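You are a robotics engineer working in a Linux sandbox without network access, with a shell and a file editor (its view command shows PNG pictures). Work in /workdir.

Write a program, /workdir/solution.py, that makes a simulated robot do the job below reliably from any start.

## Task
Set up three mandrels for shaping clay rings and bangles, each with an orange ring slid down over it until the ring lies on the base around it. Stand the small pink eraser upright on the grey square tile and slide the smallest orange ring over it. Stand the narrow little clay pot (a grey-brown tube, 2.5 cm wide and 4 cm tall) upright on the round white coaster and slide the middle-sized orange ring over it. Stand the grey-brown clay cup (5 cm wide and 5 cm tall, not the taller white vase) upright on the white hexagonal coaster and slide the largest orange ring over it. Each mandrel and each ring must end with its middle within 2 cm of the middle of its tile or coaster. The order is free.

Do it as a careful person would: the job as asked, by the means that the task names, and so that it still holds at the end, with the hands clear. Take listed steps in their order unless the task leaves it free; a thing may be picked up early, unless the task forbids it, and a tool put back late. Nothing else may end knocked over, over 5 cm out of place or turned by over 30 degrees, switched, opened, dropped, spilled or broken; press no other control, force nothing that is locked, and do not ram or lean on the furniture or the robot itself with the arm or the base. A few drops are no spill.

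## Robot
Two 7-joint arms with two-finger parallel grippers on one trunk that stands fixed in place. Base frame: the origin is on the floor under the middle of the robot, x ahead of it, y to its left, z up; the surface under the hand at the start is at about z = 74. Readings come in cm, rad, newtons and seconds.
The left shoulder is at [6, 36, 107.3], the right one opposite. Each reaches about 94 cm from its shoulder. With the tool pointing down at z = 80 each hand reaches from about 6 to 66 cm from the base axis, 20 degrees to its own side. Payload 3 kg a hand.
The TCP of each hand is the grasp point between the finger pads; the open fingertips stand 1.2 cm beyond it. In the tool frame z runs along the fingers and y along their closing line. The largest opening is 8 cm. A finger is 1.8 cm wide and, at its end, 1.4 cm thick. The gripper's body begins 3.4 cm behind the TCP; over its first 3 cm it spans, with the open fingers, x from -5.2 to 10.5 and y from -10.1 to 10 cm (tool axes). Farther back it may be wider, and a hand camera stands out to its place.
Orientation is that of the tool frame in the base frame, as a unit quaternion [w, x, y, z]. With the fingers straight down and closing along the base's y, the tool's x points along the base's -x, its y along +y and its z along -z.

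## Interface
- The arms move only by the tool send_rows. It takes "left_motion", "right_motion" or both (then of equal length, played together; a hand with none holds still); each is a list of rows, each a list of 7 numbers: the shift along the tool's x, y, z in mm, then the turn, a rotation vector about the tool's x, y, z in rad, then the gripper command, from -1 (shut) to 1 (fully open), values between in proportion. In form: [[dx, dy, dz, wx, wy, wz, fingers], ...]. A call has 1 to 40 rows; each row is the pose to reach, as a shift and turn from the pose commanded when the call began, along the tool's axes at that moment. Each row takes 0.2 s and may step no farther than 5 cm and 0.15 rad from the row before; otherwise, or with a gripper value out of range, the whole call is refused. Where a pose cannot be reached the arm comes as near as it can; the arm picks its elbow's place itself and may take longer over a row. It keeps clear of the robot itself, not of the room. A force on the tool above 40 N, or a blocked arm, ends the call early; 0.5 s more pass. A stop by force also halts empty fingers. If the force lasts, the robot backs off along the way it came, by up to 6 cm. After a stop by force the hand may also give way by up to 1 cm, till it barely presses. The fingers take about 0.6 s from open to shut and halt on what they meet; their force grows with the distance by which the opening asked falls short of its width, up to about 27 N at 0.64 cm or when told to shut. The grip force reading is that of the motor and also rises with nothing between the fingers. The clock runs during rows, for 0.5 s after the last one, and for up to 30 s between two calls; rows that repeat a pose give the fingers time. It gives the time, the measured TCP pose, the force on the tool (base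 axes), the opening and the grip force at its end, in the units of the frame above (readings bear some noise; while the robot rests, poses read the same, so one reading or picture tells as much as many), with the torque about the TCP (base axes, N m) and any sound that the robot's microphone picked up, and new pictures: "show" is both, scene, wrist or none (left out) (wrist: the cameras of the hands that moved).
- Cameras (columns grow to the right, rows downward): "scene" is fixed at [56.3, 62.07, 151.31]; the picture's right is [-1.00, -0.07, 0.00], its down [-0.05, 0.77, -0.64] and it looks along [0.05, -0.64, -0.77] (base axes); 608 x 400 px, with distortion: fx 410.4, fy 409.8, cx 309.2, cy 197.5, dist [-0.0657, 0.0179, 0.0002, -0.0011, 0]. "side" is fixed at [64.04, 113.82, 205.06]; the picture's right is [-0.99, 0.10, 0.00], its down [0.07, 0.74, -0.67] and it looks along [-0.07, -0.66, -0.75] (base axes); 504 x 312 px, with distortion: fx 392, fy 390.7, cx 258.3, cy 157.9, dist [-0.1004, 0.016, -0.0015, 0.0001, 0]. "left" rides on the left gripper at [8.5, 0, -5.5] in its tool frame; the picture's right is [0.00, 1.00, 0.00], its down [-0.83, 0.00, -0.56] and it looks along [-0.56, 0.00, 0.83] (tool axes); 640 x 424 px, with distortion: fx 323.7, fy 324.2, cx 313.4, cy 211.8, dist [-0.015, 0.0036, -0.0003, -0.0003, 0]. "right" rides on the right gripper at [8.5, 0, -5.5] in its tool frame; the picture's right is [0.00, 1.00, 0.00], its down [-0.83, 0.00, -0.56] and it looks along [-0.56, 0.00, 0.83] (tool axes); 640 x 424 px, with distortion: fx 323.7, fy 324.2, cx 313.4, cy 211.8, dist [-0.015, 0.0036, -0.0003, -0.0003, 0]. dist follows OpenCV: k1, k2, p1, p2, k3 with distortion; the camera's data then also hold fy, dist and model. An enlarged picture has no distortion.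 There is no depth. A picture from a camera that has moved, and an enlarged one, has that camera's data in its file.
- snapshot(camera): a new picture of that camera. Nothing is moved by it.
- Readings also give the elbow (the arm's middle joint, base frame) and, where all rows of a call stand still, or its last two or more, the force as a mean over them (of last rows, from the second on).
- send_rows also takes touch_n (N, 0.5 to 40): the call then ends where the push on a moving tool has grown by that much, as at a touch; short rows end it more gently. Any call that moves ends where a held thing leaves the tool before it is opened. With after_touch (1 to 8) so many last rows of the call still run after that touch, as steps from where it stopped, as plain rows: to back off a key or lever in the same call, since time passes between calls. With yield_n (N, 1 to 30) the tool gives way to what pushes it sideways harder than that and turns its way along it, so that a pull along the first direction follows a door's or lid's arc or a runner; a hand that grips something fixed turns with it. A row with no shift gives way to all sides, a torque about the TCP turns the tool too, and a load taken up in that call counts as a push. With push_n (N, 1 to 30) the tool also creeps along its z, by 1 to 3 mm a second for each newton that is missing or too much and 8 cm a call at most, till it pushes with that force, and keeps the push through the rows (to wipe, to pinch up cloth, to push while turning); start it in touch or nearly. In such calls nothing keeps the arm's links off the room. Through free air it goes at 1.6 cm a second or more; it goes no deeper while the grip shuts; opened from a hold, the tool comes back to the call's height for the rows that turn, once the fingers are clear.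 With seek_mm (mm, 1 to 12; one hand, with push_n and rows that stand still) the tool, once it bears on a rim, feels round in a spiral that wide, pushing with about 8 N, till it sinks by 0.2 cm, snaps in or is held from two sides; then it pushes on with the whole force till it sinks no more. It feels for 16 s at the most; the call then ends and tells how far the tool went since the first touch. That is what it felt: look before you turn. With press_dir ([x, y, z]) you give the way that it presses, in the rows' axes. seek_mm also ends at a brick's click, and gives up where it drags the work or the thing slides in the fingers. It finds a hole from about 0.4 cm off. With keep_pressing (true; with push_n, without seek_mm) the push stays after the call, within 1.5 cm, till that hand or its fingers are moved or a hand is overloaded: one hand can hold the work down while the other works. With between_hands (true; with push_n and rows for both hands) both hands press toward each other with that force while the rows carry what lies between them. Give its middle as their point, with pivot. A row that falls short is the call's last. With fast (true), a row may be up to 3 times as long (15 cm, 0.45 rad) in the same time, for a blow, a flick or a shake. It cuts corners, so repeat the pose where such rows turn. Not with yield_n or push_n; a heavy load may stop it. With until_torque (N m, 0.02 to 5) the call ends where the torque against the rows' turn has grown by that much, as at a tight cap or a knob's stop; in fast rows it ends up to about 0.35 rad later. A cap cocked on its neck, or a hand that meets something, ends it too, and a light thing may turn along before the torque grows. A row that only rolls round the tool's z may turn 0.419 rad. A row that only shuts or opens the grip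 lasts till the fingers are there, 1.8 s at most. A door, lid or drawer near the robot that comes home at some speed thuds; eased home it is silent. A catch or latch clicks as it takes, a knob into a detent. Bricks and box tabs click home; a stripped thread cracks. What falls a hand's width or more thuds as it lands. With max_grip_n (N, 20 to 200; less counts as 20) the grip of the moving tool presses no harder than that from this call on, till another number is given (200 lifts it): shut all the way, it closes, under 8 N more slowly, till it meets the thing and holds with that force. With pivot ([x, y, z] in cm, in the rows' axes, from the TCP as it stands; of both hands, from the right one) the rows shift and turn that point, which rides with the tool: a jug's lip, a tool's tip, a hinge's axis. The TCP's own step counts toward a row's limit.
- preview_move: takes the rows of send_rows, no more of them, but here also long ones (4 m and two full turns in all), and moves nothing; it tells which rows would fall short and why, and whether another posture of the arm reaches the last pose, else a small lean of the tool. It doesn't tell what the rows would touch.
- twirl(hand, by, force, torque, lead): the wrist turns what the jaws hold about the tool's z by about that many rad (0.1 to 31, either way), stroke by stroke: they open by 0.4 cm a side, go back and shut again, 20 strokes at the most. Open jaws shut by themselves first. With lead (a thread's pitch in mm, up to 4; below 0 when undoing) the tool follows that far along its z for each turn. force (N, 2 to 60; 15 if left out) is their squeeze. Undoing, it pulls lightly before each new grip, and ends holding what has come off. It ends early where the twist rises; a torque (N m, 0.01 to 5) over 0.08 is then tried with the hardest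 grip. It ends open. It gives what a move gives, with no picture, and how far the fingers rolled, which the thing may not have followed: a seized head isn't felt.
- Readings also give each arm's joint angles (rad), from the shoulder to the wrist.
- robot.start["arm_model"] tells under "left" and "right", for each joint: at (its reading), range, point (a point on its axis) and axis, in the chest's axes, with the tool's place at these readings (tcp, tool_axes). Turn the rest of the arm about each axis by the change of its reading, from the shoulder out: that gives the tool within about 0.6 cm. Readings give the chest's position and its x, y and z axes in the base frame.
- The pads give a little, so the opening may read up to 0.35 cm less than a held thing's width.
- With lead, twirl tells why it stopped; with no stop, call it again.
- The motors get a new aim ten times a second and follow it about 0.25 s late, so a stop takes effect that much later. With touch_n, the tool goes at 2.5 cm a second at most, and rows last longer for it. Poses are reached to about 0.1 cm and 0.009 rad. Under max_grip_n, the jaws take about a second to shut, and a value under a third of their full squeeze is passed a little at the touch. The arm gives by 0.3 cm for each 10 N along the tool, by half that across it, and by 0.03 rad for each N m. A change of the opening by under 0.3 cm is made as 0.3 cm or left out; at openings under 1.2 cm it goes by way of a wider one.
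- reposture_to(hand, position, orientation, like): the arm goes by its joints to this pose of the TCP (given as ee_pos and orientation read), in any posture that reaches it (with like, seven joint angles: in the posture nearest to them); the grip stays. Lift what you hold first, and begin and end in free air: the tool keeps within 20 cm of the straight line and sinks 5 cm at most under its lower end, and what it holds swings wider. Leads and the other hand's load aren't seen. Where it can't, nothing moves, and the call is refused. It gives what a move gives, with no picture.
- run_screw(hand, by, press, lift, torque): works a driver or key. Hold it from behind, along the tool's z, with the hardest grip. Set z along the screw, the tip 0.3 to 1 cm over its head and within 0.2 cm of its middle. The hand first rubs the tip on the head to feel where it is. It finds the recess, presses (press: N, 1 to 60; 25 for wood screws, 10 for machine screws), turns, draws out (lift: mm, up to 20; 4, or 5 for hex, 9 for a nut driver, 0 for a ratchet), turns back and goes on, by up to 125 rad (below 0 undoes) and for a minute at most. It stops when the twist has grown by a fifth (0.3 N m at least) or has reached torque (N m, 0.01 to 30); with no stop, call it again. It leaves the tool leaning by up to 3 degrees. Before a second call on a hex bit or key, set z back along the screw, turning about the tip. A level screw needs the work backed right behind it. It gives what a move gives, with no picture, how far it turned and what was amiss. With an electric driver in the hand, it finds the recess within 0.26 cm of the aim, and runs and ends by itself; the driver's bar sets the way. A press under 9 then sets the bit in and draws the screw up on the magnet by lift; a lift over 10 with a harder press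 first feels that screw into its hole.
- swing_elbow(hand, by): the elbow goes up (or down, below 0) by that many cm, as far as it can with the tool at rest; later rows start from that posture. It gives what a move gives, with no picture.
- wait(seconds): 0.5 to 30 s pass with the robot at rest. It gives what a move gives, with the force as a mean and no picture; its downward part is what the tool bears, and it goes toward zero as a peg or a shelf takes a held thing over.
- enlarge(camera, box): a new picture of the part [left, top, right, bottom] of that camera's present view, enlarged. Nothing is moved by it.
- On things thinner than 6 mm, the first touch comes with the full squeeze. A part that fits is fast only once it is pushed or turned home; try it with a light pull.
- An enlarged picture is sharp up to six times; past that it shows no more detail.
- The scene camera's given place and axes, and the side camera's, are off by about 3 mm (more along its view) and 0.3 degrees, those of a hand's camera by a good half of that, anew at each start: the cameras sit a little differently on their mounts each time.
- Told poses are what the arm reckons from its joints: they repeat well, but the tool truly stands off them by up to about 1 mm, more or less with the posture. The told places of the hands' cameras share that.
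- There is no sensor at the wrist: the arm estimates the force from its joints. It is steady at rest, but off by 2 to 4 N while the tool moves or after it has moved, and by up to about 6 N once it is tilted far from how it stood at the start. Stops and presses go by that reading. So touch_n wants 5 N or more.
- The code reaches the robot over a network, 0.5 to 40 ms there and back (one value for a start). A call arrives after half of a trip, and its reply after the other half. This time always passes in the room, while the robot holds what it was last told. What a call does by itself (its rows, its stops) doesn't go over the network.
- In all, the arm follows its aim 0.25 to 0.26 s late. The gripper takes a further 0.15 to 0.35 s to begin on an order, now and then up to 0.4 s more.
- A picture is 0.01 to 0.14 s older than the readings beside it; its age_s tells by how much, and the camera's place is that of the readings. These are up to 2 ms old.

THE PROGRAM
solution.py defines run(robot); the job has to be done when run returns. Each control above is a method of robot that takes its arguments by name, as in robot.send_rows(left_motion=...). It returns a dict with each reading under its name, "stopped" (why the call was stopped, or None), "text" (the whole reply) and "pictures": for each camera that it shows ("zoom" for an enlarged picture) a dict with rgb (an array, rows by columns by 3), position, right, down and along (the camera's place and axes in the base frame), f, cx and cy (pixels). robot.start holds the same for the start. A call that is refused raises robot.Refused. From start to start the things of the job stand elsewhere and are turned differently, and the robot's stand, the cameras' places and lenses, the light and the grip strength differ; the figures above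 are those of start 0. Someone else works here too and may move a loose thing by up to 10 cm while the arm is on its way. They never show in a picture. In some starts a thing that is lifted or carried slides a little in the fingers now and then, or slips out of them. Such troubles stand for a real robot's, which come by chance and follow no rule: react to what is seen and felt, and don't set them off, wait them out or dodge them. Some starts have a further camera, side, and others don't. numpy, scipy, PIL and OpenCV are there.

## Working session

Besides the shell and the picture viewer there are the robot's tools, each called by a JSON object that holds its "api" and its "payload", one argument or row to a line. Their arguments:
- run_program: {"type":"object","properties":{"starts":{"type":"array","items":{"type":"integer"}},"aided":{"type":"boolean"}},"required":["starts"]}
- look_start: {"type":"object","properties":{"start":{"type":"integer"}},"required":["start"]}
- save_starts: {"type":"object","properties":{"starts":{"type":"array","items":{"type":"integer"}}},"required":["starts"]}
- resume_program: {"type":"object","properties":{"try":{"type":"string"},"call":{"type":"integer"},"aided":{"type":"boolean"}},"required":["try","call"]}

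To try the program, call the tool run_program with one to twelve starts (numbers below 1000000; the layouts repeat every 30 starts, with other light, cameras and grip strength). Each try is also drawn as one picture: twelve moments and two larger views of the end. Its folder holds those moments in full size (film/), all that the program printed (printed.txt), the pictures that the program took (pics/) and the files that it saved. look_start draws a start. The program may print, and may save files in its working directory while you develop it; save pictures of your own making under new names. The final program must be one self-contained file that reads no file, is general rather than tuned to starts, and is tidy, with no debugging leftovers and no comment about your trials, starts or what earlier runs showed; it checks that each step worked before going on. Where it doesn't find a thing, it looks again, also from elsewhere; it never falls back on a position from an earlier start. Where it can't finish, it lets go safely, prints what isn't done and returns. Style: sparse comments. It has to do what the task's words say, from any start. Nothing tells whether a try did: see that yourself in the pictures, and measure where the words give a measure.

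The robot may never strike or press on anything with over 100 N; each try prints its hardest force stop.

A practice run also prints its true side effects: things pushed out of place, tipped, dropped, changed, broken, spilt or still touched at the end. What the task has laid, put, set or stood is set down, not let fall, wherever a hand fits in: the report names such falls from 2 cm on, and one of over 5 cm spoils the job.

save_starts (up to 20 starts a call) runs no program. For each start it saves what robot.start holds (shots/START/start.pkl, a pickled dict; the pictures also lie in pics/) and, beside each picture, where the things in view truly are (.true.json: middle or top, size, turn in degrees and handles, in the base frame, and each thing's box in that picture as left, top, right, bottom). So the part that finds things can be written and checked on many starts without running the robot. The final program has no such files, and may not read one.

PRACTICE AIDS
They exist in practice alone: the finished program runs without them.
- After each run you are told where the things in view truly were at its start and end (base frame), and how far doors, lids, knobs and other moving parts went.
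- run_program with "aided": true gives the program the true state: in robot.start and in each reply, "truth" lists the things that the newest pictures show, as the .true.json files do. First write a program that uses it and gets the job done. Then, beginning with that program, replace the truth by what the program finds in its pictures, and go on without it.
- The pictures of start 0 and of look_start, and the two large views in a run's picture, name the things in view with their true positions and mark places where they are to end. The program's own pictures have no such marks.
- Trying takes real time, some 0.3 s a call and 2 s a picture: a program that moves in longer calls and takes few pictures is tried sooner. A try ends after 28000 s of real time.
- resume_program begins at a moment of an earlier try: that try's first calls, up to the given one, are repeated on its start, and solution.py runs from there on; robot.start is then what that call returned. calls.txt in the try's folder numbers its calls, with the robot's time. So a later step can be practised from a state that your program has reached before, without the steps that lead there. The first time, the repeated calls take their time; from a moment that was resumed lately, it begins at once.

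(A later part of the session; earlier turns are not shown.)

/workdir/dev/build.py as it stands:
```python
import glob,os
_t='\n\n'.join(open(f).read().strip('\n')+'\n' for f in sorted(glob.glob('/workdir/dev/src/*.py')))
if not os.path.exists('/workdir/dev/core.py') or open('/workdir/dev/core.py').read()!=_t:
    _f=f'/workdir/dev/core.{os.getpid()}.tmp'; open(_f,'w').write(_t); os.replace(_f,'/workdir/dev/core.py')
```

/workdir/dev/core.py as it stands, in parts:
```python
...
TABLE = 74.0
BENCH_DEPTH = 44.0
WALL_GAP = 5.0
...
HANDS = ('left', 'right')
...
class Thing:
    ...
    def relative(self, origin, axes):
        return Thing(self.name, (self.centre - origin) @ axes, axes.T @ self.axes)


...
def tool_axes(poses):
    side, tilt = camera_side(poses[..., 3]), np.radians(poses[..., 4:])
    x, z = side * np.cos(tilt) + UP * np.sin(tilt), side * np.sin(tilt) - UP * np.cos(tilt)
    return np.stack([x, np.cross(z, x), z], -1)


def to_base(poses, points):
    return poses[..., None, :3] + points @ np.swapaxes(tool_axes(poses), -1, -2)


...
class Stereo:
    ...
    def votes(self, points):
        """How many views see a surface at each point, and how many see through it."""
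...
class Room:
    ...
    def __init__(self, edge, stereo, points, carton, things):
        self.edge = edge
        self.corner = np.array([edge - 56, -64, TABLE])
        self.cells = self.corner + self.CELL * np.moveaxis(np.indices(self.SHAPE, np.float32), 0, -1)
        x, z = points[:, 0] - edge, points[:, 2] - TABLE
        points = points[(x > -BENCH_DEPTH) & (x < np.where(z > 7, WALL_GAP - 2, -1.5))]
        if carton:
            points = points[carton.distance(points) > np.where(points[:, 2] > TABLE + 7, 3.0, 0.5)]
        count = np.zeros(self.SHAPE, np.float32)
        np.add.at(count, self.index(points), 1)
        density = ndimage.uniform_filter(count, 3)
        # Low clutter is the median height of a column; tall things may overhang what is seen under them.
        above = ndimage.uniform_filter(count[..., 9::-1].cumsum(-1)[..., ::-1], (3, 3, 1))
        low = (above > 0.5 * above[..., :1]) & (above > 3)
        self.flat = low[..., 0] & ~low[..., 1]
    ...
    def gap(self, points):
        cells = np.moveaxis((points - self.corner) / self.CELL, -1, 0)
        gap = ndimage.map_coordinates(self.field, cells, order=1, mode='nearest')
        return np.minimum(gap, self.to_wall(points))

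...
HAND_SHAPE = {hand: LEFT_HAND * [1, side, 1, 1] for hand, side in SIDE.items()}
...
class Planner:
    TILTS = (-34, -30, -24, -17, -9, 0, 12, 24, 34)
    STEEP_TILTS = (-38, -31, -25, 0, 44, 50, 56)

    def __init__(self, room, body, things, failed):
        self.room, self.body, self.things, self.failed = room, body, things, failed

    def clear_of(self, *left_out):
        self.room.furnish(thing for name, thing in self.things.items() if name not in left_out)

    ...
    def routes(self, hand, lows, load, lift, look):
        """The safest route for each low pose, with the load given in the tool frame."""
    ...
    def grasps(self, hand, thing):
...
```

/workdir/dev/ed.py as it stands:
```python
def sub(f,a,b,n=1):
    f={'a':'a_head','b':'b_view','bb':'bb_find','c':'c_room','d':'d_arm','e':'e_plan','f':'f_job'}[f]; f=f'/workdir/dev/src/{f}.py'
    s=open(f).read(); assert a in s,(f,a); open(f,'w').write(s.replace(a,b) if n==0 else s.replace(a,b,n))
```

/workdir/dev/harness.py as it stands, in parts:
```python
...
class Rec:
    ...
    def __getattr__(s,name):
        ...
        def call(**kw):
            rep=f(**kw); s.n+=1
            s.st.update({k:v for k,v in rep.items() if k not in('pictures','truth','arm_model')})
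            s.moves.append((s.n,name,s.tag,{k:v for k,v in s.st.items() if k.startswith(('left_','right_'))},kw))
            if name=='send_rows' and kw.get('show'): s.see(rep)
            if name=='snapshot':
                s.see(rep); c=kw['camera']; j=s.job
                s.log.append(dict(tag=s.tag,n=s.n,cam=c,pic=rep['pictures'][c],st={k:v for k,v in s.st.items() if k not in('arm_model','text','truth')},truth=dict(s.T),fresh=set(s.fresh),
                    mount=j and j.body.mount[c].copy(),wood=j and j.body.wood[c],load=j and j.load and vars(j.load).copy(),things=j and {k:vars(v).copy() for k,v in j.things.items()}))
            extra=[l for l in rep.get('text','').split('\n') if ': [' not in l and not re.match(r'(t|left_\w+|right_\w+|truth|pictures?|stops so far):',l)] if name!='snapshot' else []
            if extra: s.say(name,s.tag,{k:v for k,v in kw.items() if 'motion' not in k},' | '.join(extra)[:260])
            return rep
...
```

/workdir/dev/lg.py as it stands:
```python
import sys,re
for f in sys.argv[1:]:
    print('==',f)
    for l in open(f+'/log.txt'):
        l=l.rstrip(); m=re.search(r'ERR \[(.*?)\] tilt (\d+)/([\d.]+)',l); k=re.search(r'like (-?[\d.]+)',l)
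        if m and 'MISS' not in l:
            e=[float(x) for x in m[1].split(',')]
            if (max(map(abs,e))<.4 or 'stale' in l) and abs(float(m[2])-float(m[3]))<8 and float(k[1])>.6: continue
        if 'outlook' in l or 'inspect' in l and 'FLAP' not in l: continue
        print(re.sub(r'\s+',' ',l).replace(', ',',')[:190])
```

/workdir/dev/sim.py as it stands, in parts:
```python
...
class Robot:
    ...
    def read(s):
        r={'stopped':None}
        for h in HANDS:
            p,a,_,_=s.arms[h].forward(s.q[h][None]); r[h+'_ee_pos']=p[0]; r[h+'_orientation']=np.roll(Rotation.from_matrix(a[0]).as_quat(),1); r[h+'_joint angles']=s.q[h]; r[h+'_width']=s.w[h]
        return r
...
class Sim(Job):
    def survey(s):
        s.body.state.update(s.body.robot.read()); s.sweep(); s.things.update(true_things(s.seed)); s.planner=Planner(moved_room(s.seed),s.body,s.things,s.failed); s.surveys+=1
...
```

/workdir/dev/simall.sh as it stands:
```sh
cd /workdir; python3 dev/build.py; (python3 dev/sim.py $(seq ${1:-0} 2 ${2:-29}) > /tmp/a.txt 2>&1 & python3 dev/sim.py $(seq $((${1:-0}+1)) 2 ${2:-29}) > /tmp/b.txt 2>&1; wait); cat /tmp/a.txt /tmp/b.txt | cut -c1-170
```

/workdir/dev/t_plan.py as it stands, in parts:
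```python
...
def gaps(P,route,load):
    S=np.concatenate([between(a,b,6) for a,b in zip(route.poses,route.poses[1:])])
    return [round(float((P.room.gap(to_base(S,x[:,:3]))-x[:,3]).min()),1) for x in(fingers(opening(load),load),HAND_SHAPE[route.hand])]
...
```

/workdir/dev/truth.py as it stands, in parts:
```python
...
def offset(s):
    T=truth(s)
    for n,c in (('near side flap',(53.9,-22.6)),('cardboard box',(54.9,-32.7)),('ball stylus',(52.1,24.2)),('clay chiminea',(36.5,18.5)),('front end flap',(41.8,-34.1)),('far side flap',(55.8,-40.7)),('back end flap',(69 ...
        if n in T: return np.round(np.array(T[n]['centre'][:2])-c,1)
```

View /workdir/dev/m1.png

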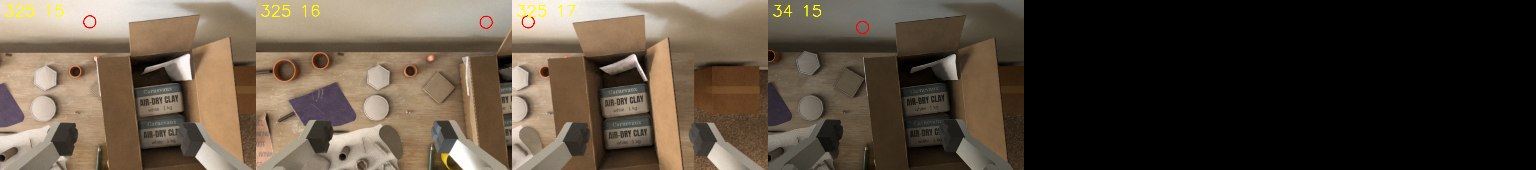

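```bash
cd /workdir && python3 - <<'E'
import sys; sys.path.insert(0,'dev')
from ed import sub
sub('c',"""        x, z = points[:, 0] - edge, points[:, 2] - TABLE
        points = points[(x > -BENCH_DEPTH) & (x < np.where(z > 7, WALL_GAP - 2, -1.5))]
""","""        agree, through = stereo.votes(points)
        sure = (points[:, 2] < TABLE + 7) | (agree > 2 + through)
        points = points[sure & (points[:, 0] > edge - BENCH_DEPTH) & (points[:, 0] < edge - 1.5)]
""")
sub('e',"TILTS = (-34, -30, -24, -17, -9, 0, 12, 24, 34)","TILTS = (-37, -34, -30, -24, -17, -9, 0, 12, 24, 34)")
s=open('dev/harness.py').read()
s=s.replace("            if extra: s.say","            if extra and not(s.tag=='put' and 'touch_n' in kw and len(kw[s.job.hand+'_motion'])<11 and 'changed by as' in extra[0]): s.say")
open('dev/harness.py','w').write(s)
s=open('dev/lg.py').read()
s=s.replace("if 'outlook' in l or","if 'outlook' in l or 'untwist' in l or")
s=s.replace("        print(re.sub","        c=re.search(r'> (pick|put).*cost ([\\d.]+)',l)\n        if c and float(c[2])<5 and not os.environ.get('V'): continue\n        print(re.sub").replace("import sys,re","import sys,re,os")
open('dev/lg.py','w').write(s)
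E
rm dev/cache/30.pkl 2>/dev/null; bash dev/simall.sh | grep -v " sim "
```

```text
 8 eraser left  pick  37.6 yaw  -90 t -34 [-0.1, -0.1] | put   2.4 yaw -100 t -30 [6.8, 3.5] None [42.5  2. ] slack 0.65 j4 q3 0.7
12 large  left  pick   3.8 yaw  -50 t -34 [0.9, 1.7] | put   7.6 yaw  -80 t -38 [0.7, 2.0] hex [0. 0.] slack 0.61 j4 q3 0.5
12 eraser left  pick  20.6 yaw  -20 t -17 [0.1, 0.7] | put   1.0 yaw -110 t -17 [5.7, 3.9] None [36.5 -5.5] slack 0.65 j4 q3 0.8
12 small  left  pick   9.1 yaw  -60 t -34 [1.1, 0.5] | put  14.5 yaw  -90 t -38 [4.3, 0.4] tile [0. 0.] slack 0.78 j2 q3 0.1
22 small  left  pick   5.7 yaw  -90 t -34 [0.5, 1.5] | put  12.9 yaw  -90 t -38 [4.0, 0.5] tile [0. 0.] slack 0.63 j2 q3 0.6
 5 middle left  pick  13.7 yaw   20 t  -9 [0.0, 1.2] | put   0.1 yaw  -40 t  -9 [4.1, 7.0] round [0. 0.] slack 0.71 j4 q3 0.6
 7 small  right pick  24.0 yaw  -50 t -17 [0.4, 0.2] | put   1.1 yaw   80 t -13 [5.7, 2.7] None [56.5 -1.5] slack 0.41 j2 q3 0.6
11 eraser left  pick  64.8 yaw -110 t -34 [2.2, -0.5] | put   2.3 yaw  -90 t -30 [7.1, 3.1] None [42.5 -7.5] slack 0.63 j2 q3 0.5
11 small  right pick   4.6 yaw  120 t  34 [1.1, 1.4] | put  13.5 yaw  120 t  38 [4.1, 0.4] tile [0. 0.] slack 0.60 j2 q3 0.2
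13 eraser left  pick  12.8 yaw  -30 t -24 [3.0, 1.4] | put   3.1 yaw  -80 t -24 [3.8, 1.5] tile [0.  1.1] slack 0.70 j7 q3 0.6
15 eraser left  pick  11.1 yaw  -90 t -30 [0.5, 0.6] | put   2.4 yaw  -90 t -30 [4.1, 2.1] tile [0.  1.1] slack 0.61 j4 q3 0.4
15 middle left  pick  10.5 yaw -160 t  34 [0.1, 1.7] | put   1.8 yaw  -40 t  34 [5.2, 3.3] round [0. 0.] slack 0.74 j6 q3 0.3
17 eraser left  pick  69.1 yaw -100 t -34 [0.0, -0.4] | put   2.9 yaw  -70 t -34 [4.2, 1.9] tile [0.  1.1] slack 0.67 j2 q3 0.7
19 cup    left  pick  12.5 yaw  -10 t -17 [5.2, 2.1] | put   0.5 yaw  -30 t -17 [5.8, 4.0] hex [0. 0.] slack 0.66 j2 q3 0.2
21 eraser left  pick  13.2 yaw  -10 t -17 [4.2, 1.4] | put   0.9 yaw  -80 t -17 [6.2, 2.5] tile [0. 0.] slack 0.62 j7 q3 0.6
25 eraser right pick  28.7 yaw  130 t  34 [0.8, -0.0] | put   2.1 yaw   40 t  30 [7.6, 3.9] None [47.  -2.5] slack 0.77 j4 q3 0.4
25 small  left  pick   2.8 yaw -100 t -34 [5.1, 2.8] | put  15.0 yaw  -80 t -38 [2.9, 0.3] tile [0. 0.] slack 0.65 j6 q3 0.9
29 eraser left  pick  20.6 yaw  -90 t -34 [0.4, -0.0] | put   4.4 yaw  -90 t -34 [2.9, 1.5] tile [0.  1.1] slack 0.62 j2 q3 0.6
29 small  left  pick   9.1 yaw  -60 t -34 [1.1, 0.5] | put   8.3 yaw  -90 t -38 [2.3, 1.1] tile [0. 0.] slack 0.70 j6 q3 0.3
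```

```bash
cd /workdir && cat > dev/t_g.py <<'E'
from sim import *
Planner.TILTS=(-42,-40,-38,-37,-36,-34,-30,34,40,46)
for s in (8,11,17,29):
    R=Robot(s); J=Sim(R); R.job=J; J.seed=s; J.edge=70+offset(s)[0]; J.survey(); P=J.planner; t=J.things['eraser']
    for h in HANDS:
      for r in P.grasps(h,t):
        if r.cost>150: continue
        H=HAND_SHAPE[h]; W=to_base(r.poses[0],H[:,:3]); g=P.room.gap(W)-H[:,3]
        print(s,fmt(r),gaps(P,r,t.relative(r.poses[0,:3],tool_axes(r.poses[0]))),'table',(W[:,2]-H[:,3]).min().round(2)-74,H[g.argmin()],g.min().round(2))
E
python3 dev/t_g.py
```

```text
8 left [53.8, -9.08, 75.83, -90.0, -38.0] aside 3 cost 119.9 [-0.1, 0.6] table -0.3499999999999943 [-4.7  1.  -7.8  0.5] 1.06
8 left [53.8, -9.09, 75.83, -90.0, -37.0] aside 3 cost 49.4 [-0.1, 0.4] table -0.15000000000000568 [-4.7  1.  -7.8  0.5] 0.95
8 left [53.8, -9.09, 75.83, -90.0, -36.0] aside 3 cost 32.4 [-0.1, 0.2] table 0.04000000000000625 [-4.7  1.  -7.8  0.5] 0.85
8 left [53.8, -9.1, 75.84, -90.0, -34.0] aside 3 cost 37.6 [-0.1, -0.1] table 0.4200000000000017 [-4.7  1.  -7.8  0.5] 0.68
8 left [53.8, -9.12, 75.85, -90.0, -30.0] aside 3 cost 66.9 [-0.1, -0.4] table 1.1899999999999977 [-4.7  1.  -7.8  0.5] 0.5
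8 left [53.8, -9.1, 75.84, 90.0, 34.0] aside 6 cost 105.0 [0.1, -0.5] table 2.6899999999999977 [ 9.5 -0.8 -5.3  0.5] -0.5
8 left [53.91, -9.11, 75.82, 60.0, 40.0] aside 6 cost 100.0 [0.3, -0.5] table 1.9699999999999989 [ 9.5 -0.8 -5.3  0.5] -0.5
8 left [53.93, -9.08, 75.79, 60.0, 46.0] aside 6 cost 94.7 [0.3, -0.5] table 1.25 [ 9.5 -0.8 -5.3  0.5] -0.5
8 right [53.8, -9.1, 75.84, 90.0, 34.0] aside 6 cost 104.7 [0.1, -0.5] table 2.6899999999999977 [ 9.5  0.8 -5.3  0.5] -0.5
8 right [53.66, -9.13, 75.82, 130.0, 40.0] aside 5 cost 100.4 [0.3, -0.5] table 1.9699999999999989 [ 9.5  0.8 -5.3  0.5] -0.5
8 right [53.93, -9.08, 75.79, 60.0, 46.0] aside 6 cost 94.9 [0.3, -0.5] table 1.25 [ 9.5  0.8 -5.3  0.5] -0.5
11 left [59.2, -19.59, 75.83, -90.0, -37.0] aside 6 cost 81.7 [1.9, -0.4] table -0.15000000000000568 [-4.7  1.  -7.8  0.5] 0.58
11 left [59.2, -19.59, 75.83, -90.0, -36.0] aside 6 cost 64.6 [1.9, -0.4] table 0.04000000000000625 [-4.7  1.  -7.8  0.5] 0.53
11 left [59.23, -19.61, 75.84, -100.0, -34.0] aside 5 cost 63.9 [2.1, -0.5] table 0.4200000000000017 [-4.7  1.  -7.8  0.5] 0.4
11 left [59.23, -19.63, 75.85, -100.0, -30.0] aside 5 cost 68.8 [2.1, -0.5] table 1.1899999999999977 [-4.7  1.  -7.8  0.5] 0.24
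11 left [59.23, -19.61, 75.84, 80.0, 34.0] aside 5 cost 103.8 [2.1, -0.5] table 2.6899999999999977 [ 9.5 -0.8 -5.3  0.5] -0.5
11 left [59.2, -19.58, 75.82, 90.0, 40.0] aside 6 cost 94.5 [1.8, -0.5] table 1.9699999999999989 [ 9.5 -0.8 -5.3  0.5] -0.5
11 left [59.2, -19.55, 75.79, 90.0, 46.0] aside 6 cost 94.2 [1.8, -0.5] table 1.25 [ 9.5 -0.8 -5.3  0.5] -0.5
11 right [59.23, -19.61, 75.84, 80.0, 34.0] aside 5 cost 101.3 [2.1, -0.5] table 2.6899999999999977 [ 9.5  0.8 -5.3  0.5] -0.5
11 right [59.2, -19.58, 75.82, 90.0, 40.0] aside 6 cost 92.0 [1.8, -0.5] table 1.9699999999999989 [ 9.5  0.8 -5.3  0.5] -0.5
11 right [59.16, -19.55, 75.79, 100.0, 46.0] aside 5 cost 90.8 [1.7, -0.5] table 1.25 [ 9.5  0.8 -5.3  0.5] -0.5
17 left [55.1, -19.98, 75.83, -90.0, -38.0] aside 6 cost 141.5 [-0.2, 0.1] table -0.3499999999999943 [-4.7  1.  -7.8  0.5] 0.8
17 left [55.1, -19.99, 75.83, -90.0, -37.0] aside 6 cost 76.5 [-0.2, -0.1] table -0.15000000000000568 [-4.7  1.  -7.8  0.5] 0.71
17 left [55.1, -19.99, 75.83, -90.0, -36.0] aside 6 cost 64.6 [-0.2, -0.2] table 0.04000000000000625 [-4.7  1.  -7.8  0.5] 0.66
17 left [55.13, -20.01, 75.84, -100.0, -34.0] aside 3 cost 69.1 [0.0, -0.4] table 0.4200000000000017 [-4.7  1.  -7.8  0.5] 0.52
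17 left [55.13, -20.03, 75.85, -100.0, -30.0] aside 3 cost 77.2 [-0.0, -0.5] table 1.1899999999999977 [-4.7  1.  -7.8  0.5] 0.36
17 left [55.17, -20.02, 75.84, 70.0, 34.0] aside 6 cost 109.0 [0.2, -0.5] table 2.6899999999999977 [ 9.5 -0.8 -5.3  0.5] -0.5
17 left [55.18, -19.99, 75.82, 70.0, 40.0] aside 6 cost 103.8 [0.2, -0.5] table 1.9699999999999989 [ 9.5 -0.8 -5.3  0.5] -0.5
17 left [55.19, -19.96, 75.79, 70.0, 46.0] aside 6 cost 100.9 [0.2, -0.5] table 1.25 [ 9.5 -0.8 -5.3  0.5] -0.5
17 right [55.17, -20.02, 75.84, 70.0, 34.0] aside 6 cost 106.4 [0.2, -0.5] table 2.6899999999999977 [ 9.5  0.8 -5.3  0.5] -0.5
17 right [55.18, -19.99, 75.82, 70.0, 40.0] aside 6 cost 101.2 [0.2, -0.5] table 1.9699999999999989 [ 9.5  0.8 -5.3  0.5] -0.5
17 right [55.19, -19.96, 75.79, 70.0, 46.0] aside 6 cost 98.3 [0.2, -0.5] table 1.25 [ 9.5  0.8 -5.3  0.5] -0.5
29 left [64.4, -16.28, 75.83, -90.0, -38.0] aside 0 cost 120.3 [0.4, 0.2] table -0.3499999999999943 [ 0.   7.9 -5.6  2.2] 0.2
29 left [64.4, -16.29, 75.83, -90.0, -37.0] aside 0 cost 47.5 [0.4, 0.2] table -0.15000000000000568 [ 0.   7.9 -5.6  2.2] 0.2
29 left [64.4, -16.29, 75.83, -90.0, -36.0] aside 0 cost 27.1 [0.4, 0.2] table 0.04000000000000625 [ 0.   7.9 -5.6  2.2] 0.2
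29 left [64.4, -16.3, 75.84, -90.0, -34.0] aside 3 cost 20.2 [0.4, 0.2] table 0.4200000000000017 [ 0.   7.9 -5.6  2.2] 0.2
29 left [64.4, -16.32, 75.85, -90.0, -30.0] aside 3 cost 19.5 [0.4, 0.2] table 1.1899999999999977 [ 0.   7.9 -5.6  2.2] 0.2
29 left [64.4, -16.3, 75.84, 90.0, 34.0] aside 6 cost 96.9 [0.4, -0.5] table 2.6899999999999977 [ 9.5 -0.8 -5.3  0.5] -0.5
29 left [64.4, -16.28, 75.82, 90.0, 40.0] aside 6 cost 95.7 [0.4, -0.5] table 1.9699999999999989 [10.2 -0.8 -6.5  0.5] -0.5
29 left [64.4, -16.25, 75.79, 90.0, 46.0] aside 6 cost 82.6 [0.4, -0.5] table 1.25 [ 9.5  0.8 -5.3  0.5] -0.5
29 right [64.27, -16.35, 75.84, 130.0, 34.0] aside 5 cost 55.9 [0.6, -0.5] table 2.6899999999999977 [ 9.   0.8 -7.4  0.5] -0.2
29 right [64.23, -16.36, 75.82, 140.0, 40.0] aside 6 cost 62.6 [1.0, -0.4] table 1.9699999999999989 [ 9.   0.8 -7.4  0.5] -0.39
29 right [64.21, -16.34, 75.79, 140.0, 46.0] aside 6 cost 59.9 [0.9, -0.4] table 1.25 [10.2  0.8 -6.5  0.5] -0.36
```

```bash
cd /workdir && python3 - <<'E'
import sys; sys.path.insert(0,'dev')
from ed import sub
sub('e',"TILTS = (-37, -34,","TILTS = (-34,")
sub('e',"self.routes(hand, lows, load, 1.0, 6.0)","self.routes(hand, lows, load, 0.5, 6.5)")
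sub('f',"""                options.append((cost, (name, grasp, goal)))""","""                options.append((cost, name, grasp, goal))""")
sub('f',"return min(options, key=lambda option: option[0])[1] if options else None","return min(options, key=lambda option: option[0], default=None)")
sub('f',"""            name, grasp, goal = step
""","""            self.planned, name, grasp, goal = step
""")
sub('f',"route.cost > self.TOO_RISKY:\n            goal","route.cost > self.planned + 20:\n            goal")
sub('f',"self.spot, self.attempts, self.checked = None, 0, set()","self.spot, self.attempts, self.planned, self.checked = None, 0, 0.0, set()")
E
python3 dev/build.py; python3 dev/sim.py 8 11 17 29
```

```text
 8 eraser left  pick  24.3 yaw  -90 t -34 [-0.1, 0.2] | put   2.4 yaw -100 t -30 [6.8, 3.5] None [42.5  2. ] slack 0.65 j4 q3 0.7
8 potL midL cupL larL eraL eraL smaL sim 201s cpu 20s rep 8 dev 0.5 slack 0.34 j4 q3 0.7
11 eraser left  pick  34.1 yaw -110 t -34 [1.7, -0.3] | put   2.3 yaw  -90 t -30 [7.1, 3.1] None [42.5 -7.5] slack 0.63 j2 q3 0.5
11 small  right pick   4.6 yaw  120 t  34 [1.1, 1.4] | put  13.5 yaw  120 t  38 [4.1, 0.4] tile [0. 0.] slack 0.60 j2 q3 0.2
11 potL midL cupL larL eraL eraR smaR sim 217s cpu 41s rep 7 dev 0.5 slack 0.36 j4 q3 0.5
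17 eraser left  pick  33.9 yaw -100 t -34 [0.0, 0.0] | put   2.9 yaw  -70 t -34 [4.2, 1.9] tile [0.  1.1] slack 0.67 j2 q3 0.7
17 potL midL cupL larL eraL smaL sim 180s cpu 35s rep 6 dev 0.5 slack 0.50 j4 q3 0.7
29 eraser left  pick  24.0 yaw  -90 t -34 [0.4, 0.0] | put   4.4 yaw  -90 t -34 [2.9, 1.5] tile [0.  1.1] slack 0.64 j2 q3 0.7
29 small  left  pick   9.1 yaw  -60 t -34 [1.1, 0.5] | put   8.3 yaw  -90 t -38 [2.3, 1.1] tile [0. 0.] slack 0.66 j6 q3 0.4
29 potR midL cupL larL eraL smaL sim 200s cpu 37s rep 8 dev 0.5 slack 0.37 j4 q3 0.8
```

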